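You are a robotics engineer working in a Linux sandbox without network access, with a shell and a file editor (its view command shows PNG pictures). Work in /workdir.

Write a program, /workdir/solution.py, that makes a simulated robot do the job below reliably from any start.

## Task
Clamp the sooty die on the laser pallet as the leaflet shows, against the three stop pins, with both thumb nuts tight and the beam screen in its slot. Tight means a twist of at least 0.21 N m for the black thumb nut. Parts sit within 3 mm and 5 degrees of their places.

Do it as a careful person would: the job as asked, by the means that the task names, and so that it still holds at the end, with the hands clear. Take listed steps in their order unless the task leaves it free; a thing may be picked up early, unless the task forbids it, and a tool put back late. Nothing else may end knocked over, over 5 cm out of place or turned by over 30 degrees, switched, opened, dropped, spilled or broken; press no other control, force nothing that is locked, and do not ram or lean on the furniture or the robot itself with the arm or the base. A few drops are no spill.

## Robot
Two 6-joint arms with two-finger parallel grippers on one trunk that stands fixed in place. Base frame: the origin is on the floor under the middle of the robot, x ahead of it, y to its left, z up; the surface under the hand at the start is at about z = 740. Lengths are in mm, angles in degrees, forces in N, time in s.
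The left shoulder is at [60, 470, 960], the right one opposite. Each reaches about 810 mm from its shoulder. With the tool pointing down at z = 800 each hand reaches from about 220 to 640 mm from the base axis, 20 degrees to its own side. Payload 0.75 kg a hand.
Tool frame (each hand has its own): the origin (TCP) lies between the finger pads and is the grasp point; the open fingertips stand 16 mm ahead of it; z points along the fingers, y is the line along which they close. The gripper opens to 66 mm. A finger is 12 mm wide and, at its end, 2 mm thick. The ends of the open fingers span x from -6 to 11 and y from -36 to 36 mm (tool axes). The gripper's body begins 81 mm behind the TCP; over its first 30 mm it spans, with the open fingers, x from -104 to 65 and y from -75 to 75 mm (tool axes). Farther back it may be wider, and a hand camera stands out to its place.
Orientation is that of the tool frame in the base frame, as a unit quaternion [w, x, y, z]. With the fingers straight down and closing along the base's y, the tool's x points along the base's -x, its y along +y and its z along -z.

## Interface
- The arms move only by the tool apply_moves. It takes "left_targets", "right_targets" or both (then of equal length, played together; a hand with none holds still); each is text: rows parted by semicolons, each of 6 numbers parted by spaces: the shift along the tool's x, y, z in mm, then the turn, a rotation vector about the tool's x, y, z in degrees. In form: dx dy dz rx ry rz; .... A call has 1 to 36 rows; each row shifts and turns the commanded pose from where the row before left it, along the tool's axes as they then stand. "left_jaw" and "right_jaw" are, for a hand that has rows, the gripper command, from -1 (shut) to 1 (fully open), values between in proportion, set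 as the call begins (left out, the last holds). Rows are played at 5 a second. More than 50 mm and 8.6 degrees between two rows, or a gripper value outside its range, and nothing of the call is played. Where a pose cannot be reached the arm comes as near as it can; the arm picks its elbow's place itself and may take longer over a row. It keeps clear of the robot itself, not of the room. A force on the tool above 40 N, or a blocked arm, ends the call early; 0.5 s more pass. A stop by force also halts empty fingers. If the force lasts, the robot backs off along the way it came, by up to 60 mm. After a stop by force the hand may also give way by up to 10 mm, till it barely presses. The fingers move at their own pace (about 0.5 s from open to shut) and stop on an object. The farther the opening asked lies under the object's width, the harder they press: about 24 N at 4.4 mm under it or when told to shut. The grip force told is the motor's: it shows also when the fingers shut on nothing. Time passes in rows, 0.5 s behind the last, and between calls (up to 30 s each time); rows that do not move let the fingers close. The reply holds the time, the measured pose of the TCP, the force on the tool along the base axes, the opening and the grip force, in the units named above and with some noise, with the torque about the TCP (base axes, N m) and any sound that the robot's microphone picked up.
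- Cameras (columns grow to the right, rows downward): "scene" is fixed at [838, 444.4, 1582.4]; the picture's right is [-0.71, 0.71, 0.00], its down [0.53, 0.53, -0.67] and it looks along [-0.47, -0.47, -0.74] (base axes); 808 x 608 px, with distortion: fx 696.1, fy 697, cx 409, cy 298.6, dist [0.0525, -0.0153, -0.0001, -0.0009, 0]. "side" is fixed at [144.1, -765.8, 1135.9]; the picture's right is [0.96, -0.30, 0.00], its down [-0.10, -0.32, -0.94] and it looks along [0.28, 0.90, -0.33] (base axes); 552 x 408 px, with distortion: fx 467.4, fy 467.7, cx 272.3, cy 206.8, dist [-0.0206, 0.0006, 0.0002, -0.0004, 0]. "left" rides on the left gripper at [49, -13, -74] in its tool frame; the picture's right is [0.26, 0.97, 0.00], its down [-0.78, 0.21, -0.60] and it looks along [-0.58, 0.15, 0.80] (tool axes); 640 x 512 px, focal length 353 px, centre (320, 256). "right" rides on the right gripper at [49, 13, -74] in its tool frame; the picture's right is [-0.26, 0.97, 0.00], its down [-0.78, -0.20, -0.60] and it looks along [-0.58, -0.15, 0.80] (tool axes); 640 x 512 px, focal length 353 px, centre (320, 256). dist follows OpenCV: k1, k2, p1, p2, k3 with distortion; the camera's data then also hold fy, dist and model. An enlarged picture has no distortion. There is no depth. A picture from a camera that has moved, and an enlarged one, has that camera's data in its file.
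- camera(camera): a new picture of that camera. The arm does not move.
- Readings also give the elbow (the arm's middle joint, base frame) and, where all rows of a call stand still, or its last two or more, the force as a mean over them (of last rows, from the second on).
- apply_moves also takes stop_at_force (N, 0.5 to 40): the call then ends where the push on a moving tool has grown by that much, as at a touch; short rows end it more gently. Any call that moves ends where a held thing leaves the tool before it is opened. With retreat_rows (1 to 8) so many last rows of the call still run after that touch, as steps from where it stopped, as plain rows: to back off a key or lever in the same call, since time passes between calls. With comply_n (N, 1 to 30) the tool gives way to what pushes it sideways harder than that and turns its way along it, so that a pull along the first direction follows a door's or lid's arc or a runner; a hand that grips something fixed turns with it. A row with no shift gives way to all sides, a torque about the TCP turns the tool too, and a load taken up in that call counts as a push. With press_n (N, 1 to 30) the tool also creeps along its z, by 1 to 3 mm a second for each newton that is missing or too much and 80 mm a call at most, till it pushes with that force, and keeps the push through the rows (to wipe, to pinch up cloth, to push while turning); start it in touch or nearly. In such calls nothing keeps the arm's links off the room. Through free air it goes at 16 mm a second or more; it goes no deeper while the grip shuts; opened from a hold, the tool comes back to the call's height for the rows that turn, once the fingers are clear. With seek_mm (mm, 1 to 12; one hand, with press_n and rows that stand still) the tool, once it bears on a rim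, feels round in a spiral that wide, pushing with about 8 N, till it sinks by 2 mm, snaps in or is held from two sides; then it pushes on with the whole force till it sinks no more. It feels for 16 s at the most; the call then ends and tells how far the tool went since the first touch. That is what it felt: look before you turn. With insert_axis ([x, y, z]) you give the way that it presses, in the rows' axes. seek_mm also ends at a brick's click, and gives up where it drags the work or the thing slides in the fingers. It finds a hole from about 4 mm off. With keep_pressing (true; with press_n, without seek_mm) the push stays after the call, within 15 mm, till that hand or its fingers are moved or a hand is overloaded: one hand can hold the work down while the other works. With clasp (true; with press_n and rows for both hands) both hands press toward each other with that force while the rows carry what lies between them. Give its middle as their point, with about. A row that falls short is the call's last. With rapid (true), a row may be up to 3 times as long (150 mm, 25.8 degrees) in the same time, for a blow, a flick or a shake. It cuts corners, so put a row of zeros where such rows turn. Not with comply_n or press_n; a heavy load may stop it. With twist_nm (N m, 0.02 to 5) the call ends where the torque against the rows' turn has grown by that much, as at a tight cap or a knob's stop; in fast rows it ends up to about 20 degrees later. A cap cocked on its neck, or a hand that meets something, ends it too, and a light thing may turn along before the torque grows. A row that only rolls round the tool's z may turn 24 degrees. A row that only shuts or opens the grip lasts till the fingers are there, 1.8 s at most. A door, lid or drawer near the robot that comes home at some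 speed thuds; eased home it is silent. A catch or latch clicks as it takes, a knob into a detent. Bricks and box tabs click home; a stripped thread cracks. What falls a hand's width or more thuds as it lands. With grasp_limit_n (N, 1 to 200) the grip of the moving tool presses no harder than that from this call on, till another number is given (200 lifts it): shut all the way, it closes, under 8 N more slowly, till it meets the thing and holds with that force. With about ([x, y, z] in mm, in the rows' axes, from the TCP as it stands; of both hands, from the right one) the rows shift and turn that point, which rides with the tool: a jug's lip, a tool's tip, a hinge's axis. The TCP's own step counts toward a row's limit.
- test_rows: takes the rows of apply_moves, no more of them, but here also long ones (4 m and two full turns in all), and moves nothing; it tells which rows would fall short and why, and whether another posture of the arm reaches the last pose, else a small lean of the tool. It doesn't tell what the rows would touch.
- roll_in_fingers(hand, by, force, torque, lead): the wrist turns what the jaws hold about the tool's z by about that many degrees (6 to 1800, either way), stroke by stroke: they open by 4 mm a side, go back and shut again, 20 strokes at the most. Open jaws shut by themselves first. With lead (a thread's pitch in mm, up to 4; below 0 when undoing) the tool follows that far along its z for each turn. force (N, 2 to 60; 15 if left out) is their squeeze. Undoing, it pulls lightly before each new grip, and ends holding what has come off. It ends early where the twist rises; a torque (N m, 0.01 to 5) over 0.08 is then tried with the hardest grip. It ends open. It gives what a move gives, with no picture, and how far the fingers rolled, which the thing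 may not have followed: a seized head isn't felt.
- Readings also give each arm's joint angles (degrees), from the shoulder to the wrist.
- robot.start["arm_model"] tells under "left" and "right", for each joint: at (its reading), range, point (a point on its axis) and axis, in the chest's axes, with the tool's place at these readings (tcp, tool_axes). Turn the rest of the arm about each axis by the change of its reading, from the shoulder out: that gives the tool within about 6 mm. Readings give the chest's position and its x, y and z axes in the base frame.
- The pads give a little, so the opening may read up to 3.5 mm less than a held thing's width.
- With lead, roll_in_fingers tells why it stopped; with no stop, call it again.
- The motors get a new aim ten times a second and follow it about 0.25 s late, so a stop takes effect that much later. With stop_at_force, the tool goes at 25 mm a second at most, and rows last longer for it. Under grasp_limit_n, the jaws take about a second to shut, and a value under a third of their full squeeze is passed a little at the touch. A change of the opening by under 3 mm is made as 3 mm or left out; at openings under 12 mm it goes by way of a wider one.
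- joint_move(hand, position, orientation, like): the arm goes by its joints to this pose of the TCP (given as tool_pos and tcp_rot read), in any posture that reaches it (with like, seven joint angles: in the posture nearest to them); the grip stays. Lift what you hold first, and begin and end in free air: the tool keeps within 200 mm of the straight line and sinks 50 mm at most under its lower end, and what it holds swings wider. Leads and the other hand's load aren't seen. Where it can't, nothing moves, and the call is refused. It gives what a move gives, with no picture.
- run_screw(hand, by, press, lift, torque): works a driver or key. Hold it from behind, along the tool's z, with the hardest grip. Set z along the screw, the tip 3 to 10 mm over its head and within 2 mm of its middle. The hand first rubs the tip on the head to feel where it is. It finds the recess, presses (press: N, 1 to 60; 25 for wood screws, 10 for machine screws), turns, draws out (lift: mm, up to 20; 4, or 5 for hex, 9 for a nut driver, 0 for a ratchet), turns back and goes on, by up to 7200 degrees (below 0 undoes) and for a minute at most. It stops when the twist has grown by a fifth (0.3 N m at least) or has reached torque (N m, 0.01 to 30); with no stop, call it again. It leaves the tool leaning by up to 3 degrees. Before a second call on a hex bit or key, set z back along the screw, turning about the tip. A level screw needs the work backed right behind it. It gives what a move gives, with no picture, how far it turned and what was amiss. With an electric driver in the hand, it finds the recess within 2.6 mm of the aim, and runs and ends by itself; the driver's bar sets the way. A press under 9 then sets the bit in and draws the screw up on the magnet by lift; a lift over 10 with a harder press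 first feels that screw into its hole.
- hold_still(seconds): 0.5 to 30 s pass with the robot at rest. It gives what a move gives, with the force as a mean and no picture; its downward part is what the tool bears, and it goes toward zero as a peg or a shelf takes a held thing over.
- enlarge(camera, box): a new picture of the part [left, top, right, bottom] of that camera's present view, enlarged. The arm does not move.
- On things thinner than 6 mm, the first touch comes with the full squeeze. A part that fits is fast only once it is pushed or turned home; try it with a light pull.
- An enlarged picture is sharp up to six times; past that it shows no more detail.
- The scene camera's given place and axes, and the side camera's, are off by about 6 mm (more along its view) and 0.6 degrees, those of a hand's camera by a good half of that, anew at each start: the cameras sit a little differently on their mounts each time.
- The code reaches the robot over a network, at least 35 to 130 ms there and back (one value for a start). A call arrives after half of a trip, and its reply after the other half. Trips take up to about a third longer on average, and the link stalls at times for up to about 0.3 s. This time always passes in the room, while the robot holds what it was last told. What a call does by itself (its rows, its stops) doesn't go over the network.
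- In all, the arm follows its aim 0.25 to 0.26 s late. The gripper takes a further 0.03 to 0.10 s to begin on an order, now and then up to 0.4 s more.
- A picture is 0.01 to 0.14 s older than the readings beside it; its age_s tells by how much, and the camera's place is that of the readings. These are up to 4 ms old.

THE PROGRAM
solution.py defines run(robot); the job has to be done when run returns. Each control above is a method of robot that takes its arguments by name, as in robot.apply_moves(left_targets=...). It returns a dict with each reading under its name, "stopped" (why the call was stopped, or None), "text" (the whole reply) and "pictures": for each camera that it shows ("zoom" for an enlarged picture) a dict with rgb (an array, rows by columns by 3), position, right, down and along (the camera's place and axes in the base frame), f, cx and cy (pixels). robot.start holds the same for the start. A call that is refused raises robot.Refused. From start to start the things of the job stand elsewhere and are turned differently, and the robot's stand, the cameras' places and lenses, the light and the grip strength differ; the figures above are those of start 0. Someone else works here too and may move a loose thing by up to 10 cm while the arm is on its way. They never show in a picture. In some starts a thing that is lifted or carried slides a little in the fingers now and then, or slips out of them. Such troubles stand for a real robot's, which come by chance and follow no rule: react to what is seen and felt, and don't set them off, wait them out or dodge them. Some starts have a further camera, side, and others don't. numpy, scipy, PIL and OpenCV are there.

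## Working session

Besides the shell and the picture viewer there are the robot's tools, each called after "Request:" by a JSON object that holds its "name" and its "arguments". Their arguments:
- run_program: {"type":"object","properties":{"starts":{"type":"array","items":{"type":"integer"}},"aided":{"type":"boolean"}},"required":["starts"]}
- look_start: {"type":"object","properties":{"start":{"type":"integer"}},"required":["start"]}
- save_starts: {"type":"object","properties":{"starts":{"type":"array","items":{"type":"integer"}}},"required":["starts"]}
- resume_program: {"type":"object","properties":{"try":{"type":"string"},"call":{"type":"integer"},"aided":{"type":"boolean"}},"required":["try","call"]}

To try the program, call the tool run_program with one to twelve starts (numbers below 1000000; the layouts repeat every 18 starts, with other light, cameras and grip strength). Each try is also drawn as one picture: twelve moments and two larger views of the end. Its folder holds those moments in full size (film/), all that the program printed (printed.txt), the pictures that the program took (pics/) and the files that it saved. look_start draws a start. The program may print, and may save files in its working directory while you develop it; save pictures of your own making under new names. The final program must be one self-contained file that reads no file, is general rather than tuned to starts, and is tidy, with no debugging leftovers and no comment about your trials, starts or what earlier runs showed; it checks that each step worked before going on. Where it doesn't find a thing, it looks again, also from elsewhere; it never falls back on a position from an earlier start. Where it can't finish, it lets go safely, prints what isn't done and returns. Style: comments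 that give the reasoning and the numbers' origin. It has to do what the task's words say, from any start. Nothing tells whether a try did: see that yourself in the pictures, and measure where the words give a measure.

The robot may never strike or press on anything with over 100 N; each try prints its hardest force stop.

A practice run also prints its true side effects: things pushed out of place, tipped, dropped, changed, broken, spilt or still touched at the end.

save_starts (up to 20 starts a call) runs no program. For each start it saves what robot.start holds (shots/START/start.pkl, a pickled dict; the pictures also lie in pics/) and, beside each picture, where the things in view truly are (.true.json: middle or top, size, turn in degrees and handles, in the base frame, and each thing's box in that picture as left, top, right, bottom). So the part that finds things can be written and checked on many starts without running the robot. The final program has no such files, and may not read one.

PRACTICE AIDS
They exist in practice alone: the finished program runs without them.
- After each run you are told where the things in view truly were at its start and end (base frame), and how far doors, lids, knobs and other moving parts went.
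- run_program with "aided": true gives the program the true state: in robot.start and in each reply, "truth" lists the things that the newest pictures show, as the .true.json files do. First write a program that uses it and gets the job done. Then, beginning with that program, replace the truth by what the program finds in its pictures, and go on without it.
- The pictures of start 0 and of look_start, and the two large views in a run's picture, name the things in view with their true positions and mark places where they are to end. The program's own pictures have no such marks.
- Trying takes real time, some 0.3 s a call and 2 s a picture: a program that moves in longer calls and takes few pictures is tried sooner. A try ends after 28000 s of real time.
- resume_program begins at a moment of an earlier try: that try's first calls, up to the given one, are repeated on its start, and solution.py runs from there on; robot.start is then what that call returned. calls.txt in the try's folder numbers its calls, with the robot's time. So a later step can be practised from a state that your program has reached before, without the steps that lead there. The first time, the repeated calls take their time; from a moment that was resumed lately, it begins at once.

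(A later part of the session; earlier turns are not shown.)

```bash
cd /workdir; cat src/10_geom.py src/20_view.py
```

```text
# ---------------------------------------------------------------------------
# Poses. Lengths are in mm, angles in degrees; a pose is a 4 x 4 matrix.
# ---------------------------------------------------------------------------

DEG = np.pi / 180
UP = np.array([0.0, 0.0, 1.0])


def rot_x(a):
    c, s = np.cos(a * DEG), np.sin(a * DEG)
    return np.array([[1, 0, 0], [0, c, -s], [0, s, c]])


def rot_y(a):
    c, s = np.cos(a * DEG), np.sin(a * DEG)
    return np.array([[c, 0, s], [0, 1, 0], [-s, 0, c]])


def rot_z(a):
    c, s = np.cos(a * DEG), np.sin(a * DEG)
    return np.array([[c, -s, 0], [s, c, 0], [0, 0, 1]])


def rot_vec(v):
    return cv2.Rodrigues(np.asarray(v, float) * DEG)[0]


def vec_rot(R):
    return Rotation.from_matrix(R).as_rotvec() / DEG


def pose(R=None, p=(0, 0, 0)):
    T = np.eye(4)
    if R is not None:
        T[:3, :3] = R
    T[:3, 3] = p
    return T


def shift(x=0.0, y=0.0, z=0.0):
    return pose(None, (x, y, z))


def inv(T):
    return pose(T[:3, :3].T, -T[:3, :3].T @ T[:3, 3])


def apply(T, points):
    """The points moved by the pose T; with a stack of poses, by each of them."""
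    if T.ndim > 2:
        return points @ np.swapaxes(T[..., :3, :3], -1, -2) + T[..., None, :3, 3]
    return np.asarray(points, float) @ T[:3, :3].T + T[:3, 3]


def step_between(A, B):
    """The shift and the rotation vector, in A's axes, that lead from A to B."""
    d = inv(A) @ B
    return np.r_[d[:3, 3], vec_rot(d[:3, :3])]


def stepped(A, step):
    return A @ pose(rot_vec(step[3:]), step[:3])


def turned_about(R, point):
    return pose(R, point - R @ point)


def norm(v):
    return np.sqrt(np.einsum("...i,...i", v, v, dtype=float))


def unit(v):
    return np.asarray(v, float) / np.maximum(norm(v), 1e-9)[..., None]


def angle_between(a, b):
    return np.arccos(np.clip(unit(a) @ unit(b), -1, 1)) / DEG


def pointing_down(azimuth, tilt=0.0, roll=0.0):
    """A tool that leans out towards azimuth by tilt; at roll 0 its camera looks that way too."""
    return rot_z(azimuth) @ rot_y(-tilt) @ rot_z(roll) @ rot_y(180)


def heading(v):
    return np.arctan2(v[1], v[0]) / DEG


def wrap(a, period=360):
    return (a + period / 2) % period - period / 2


def shortest_turn(a, b):
    """The least rotation that takes the direction a to the direction b."""
    axis = np.cross(a, b)
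    if norm(axis) < 1e-8:
        axis = np.cross(a, (0.6, 0.48, 0.64))
    return rot_vec(unit(axis) * angle_between(a, b))


# ---------------------------------------------------------------------------
# Shapes: convex solids, which hide things and can be hit, and the edges that
# a camera can see on them.
# ---------------------------------------------------------------------------

class Solid:
    """A convex body, kept as the planes n.x <= d and a ball round it."""

    def __init__(self, corners):
        corners = np.asarray(corners, float)
        planes = np.unique(ConvexHull(corners).equations.round(5), axis=0)
        self.n, self.d = planes[:, :3], -planes[:, 3]
        self.corners = corners
        self.middle = (corners.min(0) + corners.max(0)) / 2
        self.radius = norm(corners - self.middle).max()

    def distance(self, points):
        """Signed distance; near corners it errs on the small, safe side."""
        return (points @ self.n.T - self.d).max(-1)

    def skin(self, spacing):
        """The corners, and points about that far apart all over the faces."""
        points = []
        for triangle in self.corners[ConvexHull(self.corners).simplices]:
            n = int(2 * norm(triangle - np.roll(triangle, 1, 0)).max() / spacing) + 1
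            points.append(np.array([(i, j, n - i - j) for i in range(n + 1) for j in range(n + 1 - i)]) @ triangle / n)
        points = np.vstack(points)
        return np.vstack([self.corners, points[np.unique(np.rint(points / spacing), axis=0, return_index=True)[1]]])

    def hides(self, points, eye, grow):
        """Which points lie in or behind the body, grown by so many mm, as seen from eye."""
        ray, to_middle = points - eye, self.middle - eye
        reach = self.radius + 2 * max(grow, 0)
        hidden = ray @ to_middle > norm(ray) * np.sqrt(max(to_middle @ to_middle - reach ** 2, 0))
        hidden |= to_middle @ to_middle < reach ** 2
        if hidden.any():
            rate = self.n @ ray[hidden].T
            rate[rate == 0] = 1e-9
            t = (self.d + grow - self.n @ eye)[:, None] / rate
            hidden[hidden] = np.where(rate < 0, t, 0).max(0, initial=0) < np.where(rate > 0, t, 1).min(0, initial=1)
        return hidden


def box_corners(low, high):
    return np.array(list(itertools.product(*zip(low, high))), float)


class Shape:
    def __init__(self, pitch=1.0):
        self.pitch = pitch      # spacing of the edge points
        self.solids = []
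        self.walls = []         # round walls, whose outline depends on the view
        self.edges = np.zeros((0, 4, 3))   # point, tangent, normals of both faces

    def _add(self, *columns):
        self.edges = np.vstack([self.edges, np.stack(np.broadcast_arrays(*columns), 1)])

    def line(self, a, b, face_a=UP, face_b=UP):
        a, b = np.array(a, float), np.array(b, float)
        n = max(int(norm(b - a) / self.pitch), 2)
        u = np.linspace(0, 1, n + 2)[1:-1, None]
        self._add(a + u * (b - a), unit(b - a), np.array(face_a, float), np.array(face_b, float))
        return self

    def circle(self, centre, radius, face_a=(0, 1), face_b=(0, 1)):
        """The faces' normals are given as (outward, upward)."""
        a = np.linspace(0, 2 * np.pi, max(int(7 * radius / min(self.pitch, 1)), 16), endpoint=False)
        out = np.c_[np.cos(a), np.sin(a), 0 * a]
        self._add(centre + radius * out, np.cross(UP, out),
                  face_a[0] * out + face_a[1] * UP, face_b[0] * out + face_b[1] * UP)
        return self

    def rectangle(self, low, high, z):
        c = [(low[0], low[1], z), (high[0], low[1], z), (high[0], high[1], z), (low[0], high[1], z)]
        for i in range(4):
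            self.line(c[i - 1], c[i])
        return self

    def block(self, low, high):
        self.solids.append(Solid(box_corners(low, high)))
        return self

    def box(self, low, high, rounding=0.0):
        """A box and its twelve edges. A rounded edge is seen 0.3 of its radius inside."""
        ends, axes = np.array([low, high], float), np.eye(3)
        for k in range(3):
            i, j = (k + 1) % 3, (k + 2) % 3
            for u, v in itertools.product((0, 1), repeat=2):
                a, b = ends.copy()
                a[i] = b[i] = ends[u, i] - (2 * u - 1) * 0.3 * rounding
                a[j] = b[j] = ends[v, j] - (2 * v - 1) * 0.3 * rounding
                self.line(a, b, axes[i] * (2 * u - 1), axes[j] * (2 * v - 1))
        return self.block(ends[0] + 0.3 * rounding, ends[1] - 0.3 * rounding)

    def lathe(self, profile, at=(0, 0, 0)):
        """A convex body of revolution; profile is its (radius, z) from the foot up."""
        profile, at = np.array(profile, float), np.array(at, float)
        slope = unit(np.diff(profile, axis=0))
        faces = [(0, -1)] + [(dz, -dr) for dr, dz in slope] + [(0, 1)]
        for k, (r, z) in enumerate(profile):
            self.circle(at + z * UP, r, faces[k], faces[k + 1])
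        for (r0, z0), (r1, z1) in zip(profile, profile[1:]):
            if r0 == r1:
                self.walls.append((at, r0, z0, z1))
        a = np.linspace(0, 2 * np.pi, 16, endpoint=False)
        self.solids.append(Solid(np.vstack([at + np.c_[r * np.cos(a), r * np.sin(a), 0 * a + z]
                                            for r, z in profile])))
        return self

    def hides(self, points, eye, grow):
        hidden = np.zeros(len(points), bool)
        for solid in self.solids:
            hidden |= solid.hides(points, eye, grow)
        return hidden

    def distance(self, points):
        return np.min([solid.distance(points) for solid in self.solids], axis=0)

    def outline(self, eye):
        """The edge points that are seen from eye, and their tangents, in the shape's frame."""
        sight = unit(eye - self.edges[:, 0])
        facing = np.maximum(*np.einsum("ni,nfi->fn", sight, self.edges[:, 2:]))
        points, tangents = [self.edges[facing > 0.05, 0]], [self.edges[facing > 0.05, 1]]
        for at, r, z0, z1 in self.walls:
            off = (eye - at)[:2]
            if norm(off) > 1.5 * r:
                z = np.linspace(z0, z1, int((z1 - z0) / min(self.pitch, 1)) + 3)[1:-1]
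                for side in (-1, 1):
                    a = np.arctan2(off[1], off[0]) + side * np.arccos(r / norm(off))
                    points.append(at + np.c_[0 * z + r * np.cos(a), 0 * z + r * np.sin(a), z])
                    tangents.append(np.tile(UP, (len(z), 1)))
        points, tangents = np.vstack(points), np.vstack(tangents)
        seen = ~self.hides(points, eye, -0.12)
        return points[seen], tangents[seen]
# ---------------------------------------------------------------------------
# Pictures, and the fit of a shape's edges to them.
# ---------------------------------------------------------------------------

class View:
    """A picture without distortion, the camera's pose, and the fingers in front of it."""

    def __init__(self, picture, camera=None):
        rgb = np.asarray(picture["rgb"], np.uint8)
        self.f, self.centre = float(picture["f"]), np.array([picture["cx"], picture["cy"]], float)
        if picture.get("dist") is not None:
            K = np.array([[self.f, 0, self.centre[0]], [0, self.f, self.centre[1]], [0, 0, 1]])
            lens = K.copy()
            lens[1, 1] = picture.get("fy", self.f)
            rgb = cv2.undistort(rgb, lens, np.asarray(picture["dist"], float), None, K)
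        self.rgb = rgb
        self.size = np.array(rgb.shape[1::-1])
        self.smooth = cv2.GaussianBlur(rgb.astype(np.float32), (0, 0), 0.7)
        axes = np.array([picture["right"], picture["down"], picture["along"]], float).T
        self.stated = pose(Rotation.from_matrix(axes).as_matrix(), picture["position"])
        self.camera = self.stated if camera is None else camera
        self.fingers = []       # (shape, pose in the camera's frame)
        self._edges = {}

    def project(self, points):
        p = apply(inv(self.camera), points)
        return p[..., :2] / np.maximum(p[..., 2:], 1e-3) * self.f + self.centre - PIXEL_MIDDLE

    def rays(self, pixels):
        p = (np.asarray(pixels, float) + PIXEL_MIDDLE - self.centre) / self.f
        return np.concatenate([p, np.ones(p.shape[:-1] + (1,))], -1) @ self.camera[:3, :3].T

    def on_level(self, pixels, z):
        rays, eye = self.rays(pixels), self.camera[:3, 3]
        return eye + rays * ((z - eye[2]) / np.minimum(rays[..., 2:], -1e-3))

    def inside(self, pixels, margin=2):
        return ((pixels >= margin) & (pixels < self.size - 1 - margin)).all(-1)

    def sees(self, points, others=(), grow=1.0):
        """Which points are in the picture, hidden neither by the fingers nor by the others."""
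        points = np.atleast_2d(points)
        seen = self.inside(self.project(points), 3)
        covers = [(s, self.camera @ T, 1.0) for s, T in self.fingers] + [(s, T, grow) for s, T in others]
        for shape, T, extra in covers:
            if seen.any():
                back = inv(T)
                seen[seen] = ~shape.hides(apply(back, points[seen]), apply(back, self.camera[:3, 3]), extra)
        return seen

    def scale(self, point):
        """Pixels to the millimetre at a world point."""
        return self.f / max(apply(inv(self.camera), point)[2], 1)

    def cover(self, things):
        """A mask of the pixels in which these (shape, world pose) lie."""
        mask = np.zeros(self.rgb.shape[:2], np.uint8)
        for shape, T in things:
            for solid in shape.solids:
                corners = apply(T, solid.corners)
                if apply(inv(self.camera), corners)[:, 2].max() > 0:
                    pixels = np.clip(self.project(corners), -2e4, 2e4).astype(np.int32)
                    cv2.fillConvexPoly(mask, cv2.convexHull(pixels), 1)
        return mask > 0

    def clear(self):
        """The pixels that the fingers leave free."""
        return ~self.cover([(shape, self.camera @ T) for shape, T in self.fingers])

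    def without(self, things):
        """The same picture, with the pixels of these things left out of searches."""
        view = copy.copy(self)
        view.clear, view._edges = self.clear & ~self.cover(things), {}
        return view

    def hsv(self):
        return cv2.cvtColor(self.smooth / 255, cv2.COLOR_RGB2HSV)

    def edges(self, blur):
        """For each of WAYS directions, how clearly each pixel lies on an edge across it: 0 to 1."""
        if blur not in self._edges:
            soft = cv2.GaussianBlur(self.smooth, (0, 0), blur)
            gx, gy = (cv2.Sobel(soft, cv2.CV_32F, i, 1 - i, scale=blur * 2.5 / 8) for i in (1, 0))
            xx, xy, yy = (cv2.transform(g, np.full((1, 3), 1 / 3)) for g in (gx * gx, gx * gy, gy * gy))
            total = xx + yy + 1e-6
            strength = 255 * total / (total + 12.0 ** 2) * self.clear      # a step of 12 grey levels counts half
            strength[[0, -1]] = strength[:, [0, -1]] = 0
            cos, sin = (xx - yy) / (2 * total), xy / total
            self._edges[blur] = np.array([
                (np.square(np.square(cv2.addWeighted(cos, np.cos(2 * a), sin, np.sin(2 * a), 0.5))) * strength)
                .astype(np.uint8) for a in np.arange(WAYS) * np.pi / WAYS])
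        return self._edges[blur]

    def index(self, points, shifts=None):
        """Where in the flattened picture the points fall, or the points moved by each of the shifts."""
        p = apply(inv(self.camera), points).astype(np.float32)
        x, y, z = p[..., 0], p[..., 1], p[..., 2]
        if shifts is not None:
            s = (shifts @ self.camera[:3, :3]).astype(np.float32)
            x, y, z = x + s[:, :1], y + s[:, 1:2], z + s[:, 2:]
        scale = np.float32(self.f) / np.maximum(z, 1)
        column, row = (np.clip(v * scale + np.float32(c), 0, n - 1).astype(np.int32)
                       for v, c, n in zip((x, y), self.centre, self.size))
        return row * np.int32(self.size[0]) + column

    def colours(self, pixels):
        pixels = np.asarray(pixels, np.float32)
        flat = pixels.reshape(len(pixels), -1, 2)
        found = cv2.remap(self.smooth, flat, None, cv2.INTER_LINEAR, borderMode=cv2.BORDER_REPLICATE)
        return found.reshape(pixels.shape[:-1] + (3,))


PIXEL_MIDDLE = 0.5      # cx and cy count from the picture's corner, arrays from a pixel's middle
WAYS = 16
FAINT_EDGE = 2.0        # grey levels a pixel; the cameras' grain stays under it


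def visible_edges(view, shape, T, others=(), spacing=3.0):
    """Edge points of the shape at T, about spacing pixels apart, and their normals in the picture.

    With others=None, points count even where they are hidden or outside the picture.
    """
    points, tangents = shape.outline(apply(inv(T), view.camera[:3, 3]))
    points, tangents = apply(T, points), tangents @ T[:3, :3].T
    pixels = view.project(points)
    along = view.project(points + 0.05 * tangents) - pixels
    stretch = norm(along) / 0.05 * min(shape.pitch, 1.5)
    keep = np.diff(np.floor(np.r_[0, np.cumsum(np.minimum(stretch / spacing, 1))])) > 0
    if keep.any() and others is not None:
        keep[keep] = view.sees(points[keep], others)
    return points[keep], unit(along[keep])[:, ::-1] * (1, -1)


def pixel_jacobian(view, points, pivot):
    """Pixels per mm and per degree of a small motion about the pivot pose, along its axes."""
    p = apply(inv(view.camera), points)
    lens = np.zeros((len(p), 2, 3))
    lens[:, 0, 0] = lens[:, 1, 1] = view.f / p[:, 2]
    lens[:, :, 2] = -view.f * p[:, :2] / p[:, 2:] ** 2
    axes = pivot[:3, :3].T
    motion = np.concatenate([np.broadcast_to(axes, (len(p), 3, 3)),
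                             np.cross(axes, (points - pivot[:3, 3])[:, None]) * DEG], 1)
    return lens @ view.camera[:3, :3].T @ motion.transpose(0, 2, 1)


def edge_peaks(view, pixels, normals, reach):
    """Along each normal: the offsets of the colour steps found there, and their steepness."""
    s = np.arange(-reach - 2, reach + 3, dtype=float)
    tangents = normals[:, ::-1] * (-1, 1)
    grid = (pixels[:, None, None] + s[None, :, None, None] * normals[:, None, None]
            + np.array([-1.3, 0, 1.3])[None, None, :, None] * tangents[:, None, None])
    profile = view.colours(grid).mean(2)
    steep = norm(profile[:, 2:] - profile[:, :-2]) / (2 * np.sqrt(3))
    a, b, c = steep[:, :-2], steep[:, 1:-1], steep[:, 2:]
    peak = (b > a) & (b >= c) & (b > FAINT_EDGE)
    offsets = s[2:-2] + 0.5 * (a - c) / np.minimum(a - 2 * b + c, -1e-6)
    return np.where(peak, offsets, 1e3), np.where(peak, b, 0)


class Fit:
    """The result of a fit: the pose, the share of edge points that lie on edges, their number."""

    def __init__(self, T, share=0.0, count=0, spread=None):
        self.pose, self.share, self.count = T, share, count
        self.spread = np.eye(6) * 1e4 if spread is None else spread
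        self.merit = count - 0.5 * (count / max(share, 1e-9) - count)      # hits less half the misses
        # True poses have 0.7 to 1 of their edge points on edges, false ones under 0.4.
        self.good = share > 0.55 and count > 40


def fit_edges(views, shape, T, doubt, others=(), pivot=None, reaches=(8, 4, 2), anchor=None):
    """Move the shape from T until its edges lie on the pictures' edges.

    doubt is the standard deviation of the pose anchor (T if left out), along and about the
    axes of the pose pivot (the anchor itself if left out); it holds what the pictures leave open.
    """
    anchor = T if anchor is None else anchor
    pivot = anchor if pivot is None else pivot
    prior = np.diag(np.asarray(doubt, float) ** -2.0)
    to_anchor = inv(pivot) @ anchor
    result = Fit(T)
    for reach in reaches:
        frame = T @ inv(to_anchor)
        away = step_between(pivot, frame)
        rows, offsets, weights = [], [], []
        for view in views:
            points, normals = visible_edges(view, shape, T, others)
            if len(points):
                o, steep = edge_peaks(view, view.project(points), normals, int(reach) + 1)
                rows.append(np.einsum("ni,nij->nj", normals, pixel_jacobian(view, points, frame)))
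                offsets.append(o)
                weights.append(steep / (steep + 3 * FAINT_EDGE))
        if sum(map(len, rows)) < 8:
            return Fit(T)
        J, offsets, weights = np.vstack(rows), np.vstack(offsets), np.vstack(weights)
        x = np.zeros(6)
        for width in np.geomspace(reach * 0.7, max(reach * 0.25, 0.6), 7):
            # Each point is drawn to the steps near it, softly at first and then only to the nearest.
            miss = offsets - (J @ x)[:, None]
            pull = weights * np.exp(-0.5 * np.minimum((miss / width) ** 2, 60))
            total = pull.sum(1)
            aim = (pull * miss).sum(1) / np.maximum(total, 1e-9)
            # Neighbouring points err together: about eight of them count as one.
            w = total / (total + 0.15) / (8 * max(width, 0.5) ** 2)
            information = J.T @ (J * w[:, None]) + prior
            x += np.linalg.solve(information, J.T @ (w * aim) - prior @ (away + x))
        T = stepped(frame, x) @ to_anchor
        on_edge = np.abs(offsets - (J @ x)[:, None]).min(1) < 1.0
        result = Fit(T, on_edge.mean(), int(on_edge.sum()), np.linalg.inv(information))
    return result


def edge_score(view, index, normals, blur):
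    """How well each row of pixels lies on edges across the normals: 0 to 1."""
    way = np.rint(np.arctan2(normals[:, 1], normals[:, 0]) / np.pi * WAYS).astype(np.int32) % WAYS
    return view.edges(blur).take(index + way * np.int32(view.size.prod())).sum(-1) / (255 * len(normals))


def search_edges(view, shape, T, doubt, others=(), pivot=None, tries=4):
    """Poses within the doubt of T that match the picture best, by a narrowing random search."""
    pivot = T if pivot is None else pivot
    points, normals = visible_edges(view, shape, T, others, spacing=5.0)
    if len(points) < 8:
        return [T]
    pick = np.linspace(0, len(points) - 1, min(len(points), 200)).astype(int)
    points, normals = points[pick], normals[pick]
    local = apply(inv(pivot), points)
    doubt = np.asarray(doubt, float)
    J = pixel_jacobian(view, points, pivot) * doubt
    gram = np.einsum("nij,nik->jk", J, J) / len(J)
    gains, modes = np.linalg.eigh(gram)
    gains = np.sqrt(np.maximum(gains, 1e-9))      # pixels moved by one deviation of each mode
    rng = np.random.default_rng(0)
    seeds, blur = np.zeros((1, 6)), float(np.clip(np.ceil(gains[-1] / 7), 1, 8))
    spread, number = np.ones(6) * 1.2, 4000
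    while True:
        z = seeds[np.arange(number) % len(seeds)] + rng.normal(size=(number, 6)) * spread
        z[:len(seeds)] = seeds
        x = z @ modes.T * doubt
        turns = Rotation.from_rotvec(x[:, 3:] * DEG).as_matrix()
        moved = apply(pivot, local @ turns.transpose(0, 2, 1) + x[:, None, :3])
        score = edge_score(view, view.index(moved), normals, blur) - 0.004 * (z * z).sum(1)
        best = []
        rest = np.argsort(-score)[:400]
        while len(rest) and len(best) < 12:
            best.append(rest[0])
            rest = rest[norm((z[rest] - z[rest[0]]) * gains) > 1.5 * blur]
        seeds = z[best]
        if blur == 1 and number < 4000:
            return [stepped(pivot, x[k]) @ inv(pivot) @ T for k in best[:tries]]
        spread, number = np.minimum(1.2 * blur / gains, 0.7), 1800
        blur = max(float(np.floor(blur * 0.65)), 1.0)


def locate(views, shape, T, doubt, others=(), pivot=None, tries=3):
    """Search round T in the first view, then fit in all of them; the best fit wins."""
    fits = [fit_edges(views, shape, start, doubt, others, pivot, (5, 3, 2), T)
            for start in [T] + search_edges(views[0], shape, T, doubt, others, pivot, tries)]
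    return max(fits, key=lambda fit: fit.merit)


def grid(xs, ys, zs=(0,)):
    return np.array(list(itertools.product(xs, ys, zs)), float)


def scan(view, shape, turns, places, blur, count=60):
    """The edge score of the shape for each of the turns (rows) at each of the places (columns)."""
    scores = np.zeros((len(turns), len(places)))
    # Within a cell of 80 mm the camera sees about the same outline.
    cells = np.unique(np.floor((places - places.min(0))[:, :2] / 80), axis=0, return_inverse=True)[1].ravel()
    for cell in np.unique(cells):
        here = places[cells == cell]
        middle = here.mean(0)
        for k, R in enumerate(turns):
            points, normals = visible_edges(view, shape, pose(R, middle), None, 2.0)
            if len(points):
                pick = np.linspace(0, len(points) - 1, count).astype(int)
                scores[k, cells == cell] = edge_score(view, view.index(points[pick], here - middle), normals[pick], blur)
    return scores


def best_poses(scores, turns, places, apart, number):
    """The best of a scan, each at least so far from the better ones, as (score, pose)."""
    best, turn = scores.max(0), scores.argmax(0)
    found = []
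    while len(found) < number and best.max() > 0:
        k = best.argmax()
        found.append((best[k], pose(turns[turn[k]], places[k])))
        best[norm((places - places[k])[:, :2]) < apart] = 0
    return found
```

```bash
cd /workdir; sed -n 318,392p runs/016_start1/notes.txt | cut -c1-210; cat dn2.py; cat st.py
```

```text
  941   94 fit die 0.59 311 [ 0.12  0.03  0.09 -0.37 -3.49  0.01] [-2.54  1.11 63.24]
  942   94 fit die 0.63 331 [ 0.16  0.05  0.08 -0.08 -3.91  0.07] [-2.53  1.07 63.22]
  942   95 fit die 0.63 333 [ 0.15  0.05  0.08 -0.1  -4.02  0.08] [-2.53  1.08 63.21]
  942   95 measure die 0.59 311 [ 0.12  0.03  0.09 -0.37 -3.49  0.01] [-2.54  1.11 63.24]
  942   95 snap 46 die
  952   95 calibrate left 0.78 211 [ 0.76  0.19 -0.57  0.16 -0.12  0.11] [0.37 0.24 0.29 0.1  0.09 0.08]
  955   95 settle left [-4.44  4.21  7.45] 25.53 [  0.2  -21.54  44.59   7.9  -44.19 -22.23]
  957   95 settle left [-5.66  3.56  6.35] 25.60 [  0.07 -21.6   44.48   7.9  -44.15 -22.07]
  959   95 settle left [-5.44  2.47  8.95] 25.59 [ -0.04 -21.83  45.47   7.98 -44.77 -22.54]
  961   96 settle left [-5.62  2.52  9.85] 25.47 [ -0.01 -21.55  45.06   7.88 -44.61 -22.28]
  963   96 settle left [-6.02  2.64  6.34] 25.47 [ -0.03 -21.52  44.32   7.89 -43.95 -22.03]
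  968   96 down 12.00 [-7.89  1.13 20.77] [-14.   10.1  -5.2]
  977   96 calibrate left 0.74 182 [ 1.19  0.21 -0.51  0.34 -0.15  0.17] [0.37 0.25 0.3  0.09 0.09 0.08]
  981   97 fit die 0.64 337 [ 0.06  0.02 -0.01  0.29 -0.46  0.06] [-1.78  1.29 64.7 ]
  982   97 fit die 0.64 334 [ 0.06  0.02 -0.01  0.26 -0.43  0.06] [-1.77  1.29 64.7 ]
  983   98 fit die 0.65 343 [ 0.07  0.03 -0.02  0.29 -0.54  0.07] [-1.77  1.29 64.69]
  983   98 measure die 0.64 337 [ 0.06  0.02 -0.01  0.29 -0.46  0.06] [-1.78  1.29 64.7 ]
  983   98 snap 47 die
  995   99 calibrate left 0.81 251 [-0.11  0.42  0.23  0.01  0.12 -0.03] [0.42 0.35 0.37 0.1  0.1  0.09]
  999   99 settle left [-5.12  3.47 12.15] 27.66 [  0.06 -29.16  60.38   6.95 -53.88 -25.65]
 1001   99 settle left [-6.3   3.25  9.57] 27.90 [ -0.03 -28.89  59.33   7.   -53.33 -25.55]
 1004   99 settle left [-7.9   4.03  3.03] 28.40 [ -0.   -28.61  57.4    6.94 -52.27 -25.08]
 1006   99 settle left [-7.19  3.77 11.6 ] 28.14 [ -0.01 -28.76  59.41   6.89 -53.76 -25.68]
 1009   99 settle left [-5.28  2.64 12.04] 27.51 [ -0.01 -29.44  60.93   6.9  -54.04 -25.56]
 1013   99 down 12.00 [-9.6   2.27 15.36] [ 7.1 -5.1  1. ]
 1015   99 down 10.00 [-9.57  2.2  15.45] [-6.6  3.7 -3.1]
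 1017   99 down 8.00 [-8.69  2.4  15.43] [ 4.7 -2.1  3.2]
 1028  100 calibrate left 0.65 173 [-1.16  0.89 -0.92  0.13 -0.06  0.13] [0.38 0.25 0.28 0.09 0.09 0.08]
 1031  100 fit die 0.22 112 [ 0.01  1.    0.21  2.27 -0.46 -4.12] [-0.17  1.47 63.98]
 1033  101 fit die 0.27 143 [  1.81   0.54  -1.15  -0.42 -12.35  -2.08] [-1.22  0.08 62.48]
 1034  101 fit die 0.83 437 [  3.95  -0.14  -5.15   0.85 -24.59   0.06] [-3.49 -0.96 58.64]
 1034  101 measure die 0.83 437 [  3.95  -0.14  -5.15   0.85 -24.59   0.06] [-3.49 -0.96 58.64]
 1034  101 snap 48 die
 1041  102 calibrate left 0.89 304 [-0.02  0.24 -0.44  0.06  0.08 -0.05] [0.39 0.38 0.37 0.1  0.1  0.1 ]
 1044  102 settle left [-62.41  29.13  -1.57] 37.17 [  6.63 -19.54  29.52 -22.72 -38.58  -8.24]
 1047  102 settle left [-47.33  17.36  -2.02] 33.03 [  6.62 -19.52  31.19 -22.17 -34.89  -7.83]
 1050  102 settle left [-47.39  16.29  -1.53] 33.01 [  6.56 -19.56  31.4  -22.25 -34.86  -8.11]
 1051  102 settle left [-48.05  17.72  -2.44] 33.02 [  6.52 -19.54  31.17 -21.96 -35.02  -7.91]
 1053  102 settle left [-48.04  17.62  -2.33] 33.02 [  6.51 -19.63  31.36 -21.98 -35.11  -7.97]
 1057  102 down 12.00 [-46.93  12.24  14.43] [-4.3  2.8 -5. ]
 1059  103 down 10.00 [-58.31  21.09   7.86] [ 8.4 -6.5 -8.5]
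 1061  103 down 8.00 [-49.69   9.28   7.69] [ 5.  -5.2 -5.6]
 1063  103 down 7.50 [-51.2   10.15   4.28] [ 7.7 -8.  -6.5]
 1065  103 down 7.50 [-45.99   6.1   11.87] [-0.5 -4.4 -1.9]
 1068  103 down 5.50 [-48.62   7.06   6.51] [ 6.1 -8.5 -5.4]
 1070  103 down 3.00 [-44.98   3.91  12.48] [-7.4  0.7 -2.8]
 1081  103 calibrate left 0.82 218 [-0.32 -0.39 -0.47 -0.13 -0.03  0.14] [0.28 0.29 0.29 0.09 0.08 0.08]
 1086  104 fit die 0.82 440 [ 0.13  0.01 -0.82 -0.09  0.01  0.01] [-18.58  15.73  65.88]
 1087  104 fit die 0.81 436 [ 0.13  0.01 -0.84 -0.07 -0.    0.02] [-18.58  15.72  65.86]
 1087  105 fit die 0.81 435 [ 0.13  0.01 -0.84 -0.07 -0.01  0.02] [-18.59  15.72  65.86]
 1087  105 measure die 0.82 440 [ 0.13  0.01 -0.82 -0.09  0.01  0.01] [-18.58  15.73  65.88]
 1087  105 snap 49 die
 1095  105 calibrate left 0.98 196 [ 0.26 -0.43  0.08 -0.02  0.2  -0.18] [0.38 0.39 0.38 0.1  0.1  0.1 ]
 1096  106 settle left [-81.36  53.96  48.08] 45.03 [  8.05 -15.57  27.1  -26.09 -48.56  -9.73]
 1099  106 settle left [-81.66  53.41  44.06] 45.01 [  8.04 -15.44  26.08 -25.93 -47.66  -9.24]
 1101  106 settle left [-80.13  53.01  49.38] 44.65 [  8.07 -15.8   27.97 -26.25 -48.75  -9.6 ]
 1103  106 settle left [-78.1   51.8   55.02] 43.85 [  8.07 -15.56  28.99 -26.3  -49.07  -9.9 ]
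 1105  106 settle left [-80.77  52.61  46.41] 44.82 [  8.1  -15.34  26.43 -26.17 -47.72  -9.46]
 1109  106 down 12.00 [-85.19  52.96  55.12] [12.  -7.2 -8.7]
 1119  106 TROUBLE the die at (0, 0) on the pallet does not go in
 1121  107 MOVE left die 1.64 the die at (0, 0) on the pallet [-78.71  29.31  21.94] [ 42.8   59.45  43.7    9.82 100.84 -52.64] [ 42.38  53.28  51.04   2.38  75.08 -51.57]
 1135  107 calibrate left 0.87 280 [-0.21 -0.27  0.21 -0.12  0.06 -0.14] [0.44 0.42 0.41 0.11 0.11 0.1 ]
 1138  108 fit die 0.68 357 [-0.41 -0.16 -0.63 -0.77  4.17 -0.49] [-54.88  27.08  36.19]
 1139  108 fit die 0.77 408 [-0.27 -0.19 -0.41 -0.9   4.99 -0.46] [-54.84  26.92  36.39]
 1140  109 fit die 0.77 408 [-0.27 -0.19 -0.41 -0.92  4.99 -0.46] [-54.84  26.92  36.39]
 1140  109 measure die 0.77 408 [-0.27 -0.19 -0.41 -0.9   4.99 -0.46] [-54.84  26.92  36.39]
 1140  109 snap 50 die
 1146  110 TROUBLE the left arm was stopped: stopped in row 6 (left hand): the held thing left the tool; the commanded pose is now the measured one
 1159  110 calibrate left 0.86 543 [-0.5  -0.82  1.01 -0.14  0.01  0.01] [0.52 0.49 0.45 0.11 0.11 0.1 ]
 1159  110 LOOK left [-100.08   71.57    0.  ] ['die']
 1159  110 snap 51 wide
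 1168  114 candidate die 0.66 0.76 415 [-124.81   90.54  -12.87] [0.   0.01 1.  ]
 1168  114 snap 52 cand
 1169  115 MOVE left die 1.53 the die at (0, 0) on the pallet [-124.81   90.54  -11.18] [ 45.65  31.29 104.33  -0.32  44.88 130.87] [ 42.99  54.41  50.78  -0.41  75.34 130.12]
 1178  115 calibrate left 0.95 329 [ 2.43  0.14  0.34  0.16 -0.25 -0.12] [0.54 0.49 0.43 0.11 0.12 0.1 ]
import sys,re
r,kind=sys.argv[1],sys.argv[2]; on=False; line=''; prev=None
for l in open(r+'/notes.txt'):
    w=l.split()
    if len(w)<3: continue
    if w[2]=='MOVE':
        on=kind in l.split('[')[0].split(' at (')[0]
        if line: print(line); line=''
        if on: print(l.rstrip()[:190]); prev=None
    elif on and w[2]=='down':
        z=float(w[3]); v=[float(x) for x in re.findall(r'\[(.*?)\]',l)[0].split()]
        if prev is not None and z>prev+1: print(line); line=''
        line+=' %.0f:(%.1f %.1f %.1f)'%(z,*v); prev=z
    elif on and w[2] in('PLACED','TROUBLE'):
        if line: print(line); line=''
        print('   ',l.strip()[:150])
import sys,re,glob,collections
runs=sys.argv[1:]
for r in runs:
    L=open(r+'/notes.txt').read().split('\n'); out=[]; cur=None; prev=None
    for l in L:
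        w=l.split()
        if len(w)<3: continue
        if w[2]=='MOVE':
            m=re.match(r'.*MOVE (\w)\w+ (stop|rest|heel|strap|thumb|beam|die)',l); cur=[m[1].upper()+{'stop':'pin','rest':'bar','heel':'post','strap':'strap','thumb':'nut','beam':'scr','die':'die'}[m[2]],0,'']; out.append(cur); prev=None
            m=re.search(r'at \((\S+), (\S+)\)',l)
            if m is None or abs(float(m[1]))>60 or abs(float(m[2]))>110: cur[0]+='*'
        elif w[2]=='down':
            z=float(w[3])
            if prev is None or z>prev+1: cur[1]+=1
            prev=z
        elif w[2]=='PLACED': cur[2]+='-' if ' None ' in l and '*' not in cur[0] else ''
        elif w[2]=='TROUBLE' and cur: cur[2]+='!'
    print(r.split('_')[-1],' '.join('%s%d%s'%tuple(c) for c in out))
```

```bash
cd /workdir; sed -n 262,320p runs/016_start1/notes.txt | cut -c1-210; sed -n 392,440p runs/016_start1/notes.txt | cut -c1-200
```

```text
  774   79 down 1.30 [-0.55 -0.99  3.74] [-6.7  9.8  0.8]
  775   79 down 1.30 [-0.66 -0.06  2.47] [-7.3  8.2  0. ]
  777   79 down 1.30 [-0.7   0.13  2.68] [-7.9  8.7  0.8]
  778   79 down -0.50 [-1.23 -0.26  0.48] [-8.6 10.5 -0.1]
  779   79 down -3.00 [ 0.12 -0.66  0.05] [0.  0.  2.9]
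  780   79 down -5.50 [-0.24 -0.46 -0.48] [-0.8  1.9  5.4]
  798   80 calibrate left 0.90 496 [-0.35 -0.45  0.23 -0.16  0.03 -0.04] [0.51 0.51 0.45 0.12 0.11 0.11]
  800   80 fit rest bar 0.65 128 [-0.26  0.06 -0.06 -1.77 -0.79 -0.04] [  0.26 -24.06   5.44]
  801   81 fit rest bar 0.77 150 [-0.44  0.23 -0.32 -2.41 -0.5   0.03] [  0.44 -24.23   5.18]
  801   81 measure rest bar 0.77 150 [-0.44  0.23 -0.32 -2.41 -0.5   0.03] [  0.44 -24.23   5.18]
  801   81 snap 41 rest bar
  801   81 PLACED rest bar the rest bar at (0, -24) on the pallet [ 0.44 -0.23 -0.32  2.41  0.5   0.03]
  801   81 CHECKPOINT 240 415.90
  805   84 MOVE left die 16.33 the die at (0, 0) on the pallet [ -27.48 -180.02  -11.18] [ 61.5   63.22  49.44 -33.61  36.73  49.19] [ 31.71  42.95  83.28  52.16  44.59 -97.67]
  814   85 calibrate left 0.87 351 [-0.13 -0.1  -0.1  -0.08  0.   -0.02] [0.61 0.61 0.54 0.13 0.12 0.12]
  817   85 fit die 0.83 264 [ 0.9   0.59  0.27 -0.05  0.18 -0.05] [ -28.55 -180.06  -10.91]
  817   85 fit die 0.83 263 [ 0.92  0.59  0.29 -0.05  0.18 -0.05] [ -28.57 -180.05  -10.89]
  817   85 measure die 0.83 264 [ 0.9   0.59  0.27 -0.05  0.18 -0.05] [ -28.55 -180.06  -10.91]
  817   85 snap 42 die
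  821   86 settle left [0.73 0.39 2.27] 0.10 [ 0.08  0.16  0.18 -0.33 -0.35  0.41]
  824   86 fit die 0.72 309 [-0.41 -0.04  0.23  0.06  0.12  0.1 ] [ -28.18 -180.23  -10.95]
  825   86 fit die 0.72 309 [-0.41 -0.04  0.23  0.07  0.12  0.1 ] [ -28.19 -180.23  -10.95]
  825   86 measure die 0.72 309 [-0.41 -0.04  0.23  0.06  0.12  0.1 ] [ -28.18 -180.23  -10.95]
  825   86 snap 43 die
  825   86 settle left [0.17 0.18 0.75] 0.27 [ 0.05  0.28 -0.53  0.23  0.5  -0.26]
  828   86 shut 47.80 [ 1.2  -1.02 -0.04]
  847   88 calibrate left 0.79 175 [-0.12  0.22  0.12  0.05  0.06 -0.08] [0.53 0.61 0.5  0.11 0.12 0.13]
  849   88 fit die 0.79 376 [ 0.35 -0.01  0.23 -0.18  0.28  0.02] [-3.    3.37 56.71]
  850   89 fit die 0.79 377 [ 0.36 -0.01  0.23 -0.17  0.28  0.02] [-3.    3.37 56.71]
  851   89 fit die 0.79 377 [ 0.36 -0.01  0.23 -0.18  0.28  0.02] [-3.    3.37 56.71]
  851   89 measure die 0.79 376 [ 0.35 -0.01  0.23 -0.18  0.28  0.02] [-3.    3.37 56.71]
  851   89 snap 44 die
  862   90 calibrate left 0.71 156 [ 0.39 -0.04 -0.34  0.04 -0.03 -0.01] [0.39 0.22 0.3  0.1  0.09 0.09]
  867   90 settle left [-8.89  3.15  6.71] 34.38 [  0.09 -22.03  46.81  17.76 -45.99 -42.27]
  871   90 settle left [-10.06   2.94   4.84] 34.60 [  0.05 -21.87  46.09  17.65 -45.54 -42.33]
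  875   90 settle left [-10.78   3.59   3.54] 34.66 [  0.05 -21.83  45.73  17.69 -45.44 -42.04]
  878   90 settle left [-10.85   3.53   3.51] 34.61 [ -0.   -21.8   45.74  17.82 -45.42 -42.02]
  881   90 settle left [-10.12   3.86   5.9 ] 34.61 [  0.   -21.66  46.    18.02 -45.67 -42.4 ]
  884   91 down 12.00 [-11.48   1.88  16.53] [ 3.9 -2.5 -3.5]
  886   91 down 10.00 [-11.48   1.88  16.63] [ 2.  -2.3 -3.2]
  894   91 calibrate left 0.66 138 [-0.19 -0.02  0.12 -0.13  0.01 -0.08] [0.37 0.22 0.28 0.1  0.09 0.08]
  896   91 fit die 0.38 183 [-1.14 -0.29 -1.11 -1.93 -2.61 -1.76] [-6.56  4.61 57.15]
  897   92 fit die 0.67 346 [ 0.63 -0.    0.07 -0.1  -8.85  0.22] [-5.88  2.6  57.44]
  897   93 fit die 0.69 351 [ 0.63 -0.    0.06 -0.02 -8.92  0.23] [-5.88  2.59 57.44]
  897   93 measure die 0.67 346 [ 0.63 -0.    0.07 -0.1  -8.85  0.22] [-5.88  2.6  57.44]
  897   93 snap 45 die
  908   93 calibrate left 0.76 188 [ 1.58  0.24 -0.63  0.42 -0.16  0.26] [0.41 0.31 0.33 0.1  0.1  0.09]
  911   93 settle left [-7.52  3.92  4.47] 27.69 [  0.02 -21.18  43.67  10.39 -44.   -26.88]
  914   93 settle left [-7.7   3.67  3.76] 27.56 [  0.03 -21.11  43.38  10.28 -43.75 -26.59]
  917   93 settle left [-6.35  2.84  6.75] 27.48 [  0.01 -21.33  44.44  10.35 -44.31 -27.18]
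  920   93 settle left [-7.41  3.42  5.06] 27.66 [ -0.02 -21.37  44.17  10.4  -44.3  -26.89]
  922   93 settle left [-6.56  2.92  8.55] 27.42 [  0.03 -21.32  44.71  10.26 -44.7  -26.89]
  926   93 down 12.00 [-9.95  1.04 15.19] [-6.   4.1 -3.6]
  928   93 down 10.00 [-10.02   1.28  15.18] [ 4.8 -2.9 -2.6]
  930   93 down 8.00 [-10.02   1.18  15.18] [ 1.9 -2.1 -1.9]
  939   94 calibrate left 0.76 176 [ 1.26  0.34 -0.93  0.26 -0.14  0.14] [0.37 0.21 0.27 0.1  0.09 0.07]
  941   94 fit die 0.59 311 [ 0.12  0.03  0.09 -0.37 -3.49  0.01] [-2.54  1.11 63.24]
  942   94 fit die 0.63 331 [ 0.16  0.05  0.08 -0.08 -3.91  0.07] [-2.53  1.07 63.22]
  942   95 fit die 0.63 333 [ 0.15  0.05  0.08 -0.1  -4.02  0.08] [-2.53  1.08 63.21]
 1178  115 calibrate left 0.95 329 [ 2.43  0.14  0.34  0.16 -0.25 -0.12] [0.54 0.49 0.43 0.11 0.12 0.1 ]
 1180  116 fit die 0.81 426 [-0.32  0.92  0.37  0.19 -0.09  0.37] [-125.74   90.25  -10.81]
 1181  116 fit die 0.90 476 [ 0.45  0.95 -1.62 -0.73 -1.9   0.08] [-125.74   91.02  -12.8 ]
 1181  116 measure die 0.81 426 [-0.32  0.92  0.37  0.19 -0.09  0.37] [-125.74   90.25  -10.81]
 1181  116 snap 53 die
 1183  116 settle left [ 1.05 -1.37  1.75] 0.49 [-0.08  0.16  0.14  0.15  0.07  0.11]
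 1185  116 settle left [ 0.67 -1.55  1.44] 0.45 [-0.2   0.15  0.09  0.3   0.13 -0.26]
 1187  116 settle left [ 0.41 -0.94  0.34] 0.19 [-0.05 -0.02  0.13  0.01  0.03  0.08]
 1191  117 fit die 0.80 409 [-0.13  0.06  0.23  0.12 -0.3  -0.03] [-125.81   90.12  -10.95]
 1191  117 fit die 0.81 411 [-0.16  0.07  0.25  0.1  -0.3  -0.01] [-125.81   90.1   -10.93]
 1191  117 measure die 0.80 409 [-0.13  0.06  0.23  0.12 -0.3  -0.03] [-125.81   90.12  -10.95]
 1191  117 snap 54 die
 1191  117 settle left [ 0.62 -1.05  1.21] 0.35 [-0.22  0.01  0.31  0.5  -0.32 -0.52]
 1193  117 settle left [ 0.85 -1.43  1.14] 0.36 [-0.01  0.06  0.19 -0.11  0.01  0.3 ]
 1195  117 settle left [ 0.98 -0.8   1.23] 0.31 [-0.06  0.12  0.09  0.21  0.05 -0.13]
 1197  117 settle left [ 0.03 -0.87 -0.28] 0.09 [-0.1  -0.11  0.14  0.06 -0.01 -0.07]
 1199  117 shut 47.60 [-1.3   1.36 -0.72]
 1211  118 calibrate left 0.88 229 [ 0.03  0.55 -0.11  0.04  0.04  0.13] [0.48 0.46 0.42 0.11 0.11 0.1 ]
 1213  118 fit die 0.74 380 [ 0.51 -0.25  0.29 -0.51 -0.21 -0.1 ] [ 2.28 -1.34 58.56]
 1214  119 fit die 0.74 376 [ 0.52 -0.26  0.27 -0.48 -0.23 -0.1 ] [ 2.28 -1.33 58.55]
 1214  119 fit die 0.74 378 [ 0.51 -0.26  0.28 -0.5  -0.23 -0.1 ] [ 2.29 -1.34 58.56]
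 1214  119 measure die 0.74 380 [ 0.51 -0.25  0.29 -0.51 -0.21 -0.1 ] [ 2.28 -1.34 58.56]
 1214  119 snap 55 die
 1219  120 settle left [ 0.62 -1.94  2.71] 0.51 [-0.12  0.23  0.07  0.05  0.2  -0.12]
 1221  120 settle left [ 1.89 -1.79  5.62] 0.50 [ 0.03  0.18  0.76 -0.07 -0.43  0.05]
 1224  120 settle left [ 2.58 -1.34  2.92] 0.65 [ 0.02  0.08  0.41  0.16  0.14 -0.  ]
 1227  120 settle left [ 0.51 -1.04  2.92] 0.31 [ 0.02  0.18  0.22 -0.17 -0.14  0.07]
 1230  120 settle left [ 1.74 -0.45  1.8 ] 0.52 [-0.02  0.12  0.13  0.29  0.16  0.09]
 1234  120 down 12.00 [-0.69 -3.63 14.62] [ 2.6 -2.2 -3. ]
 1236  120 down 10.00 [-1.32 -2.01  9.3 ] [-1.9  1.8 -3.3]
 1237  120 down 8.00 [-1.2  -1.79  9.2 ] [-1.7  3.4 -5.7]
 1238  120 down 7.50 [-0.86 -1.3   7.51] [ 3.9 -4.1 -3.5]
 1241  120 down 7.50 [ 2.53 -0.84  8.72] [-11.8   9.1  -5.6]
 1244  120 down 5.50 [1.17 0.18 5.72] [ 7.3 -6.8 -5.8]
 1246  120 down 3.00 [0.17 1.17 0.81] [ 6.7 -5.8 -4.7]
 1248  120 down 0.50 [1.06 0.49 1.34] [-11.    9.6  -4.6]
 1250  120 down -2.00 [1.16 0.5  0.44] [-9.5  9.5 -3.8]
 1252  120 down -4.50 [ 1.57 -0.36  0.25] [-11.4   9.5  -1. ]
 1254  120 down -7.00 [ 1.85 -0.83 -0.16] [-3.8  5.1  7.1]
 1265  120 calibrate left 0.93 411 [-0.37 -0.27 -0.13  0.    0.1  -0.02] [0.34 0.22 0.22 0.09 0.1  0.08]
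 1267  120 fit die 0.84 437 [-1.12 -2.36  0.72 -0.38 -0.36 -0.16] [ 2.86 -0.62 25.72]
 1267  121 fit die 0.85 440 [-1.13 -2.37  0.76 -0.5  -0.33 -0.16] [ 2.87 -0.63 25.76]
 1267  121 measure die 0.84 437 [-1.12 -2.36  0.72 -0.38 -0.36 -0.16] [ 2.86 -0.62 25.72]
 1267  121 snap 56 die
 1267  121 PLACED die None [-1.12 -2.36  0.72 -0.38 -0.36 -0.16]
 1267  121 MOVE left die 1.74 the die at (0, 0) on the pallet [ 2.86 -0.62 25.72] [ 37.72  46.25  68.96  19.17  54.83 -65.55] [ 37.79  45.79  70.02  19.28  54.2  -65.55]
 1279  121 calibrate left 0.84 530 [ 0.44 -0.59 -0.5  -0.1   0.01 -0.05] [0.53 0.53 0.43 0.11 0.11 0.11]
 1281  122 fit die 0.86 376 [ 1.37  0.18 -0.59 -0.5  -0.04  0.13] [ 2.68  0.75 25.13]
 1281  122 fit die 0.88 385 [ 1.29  0.15 -0.68 -0.78 -0.05  0.14] [ 2.71  0.67 25.04]
```

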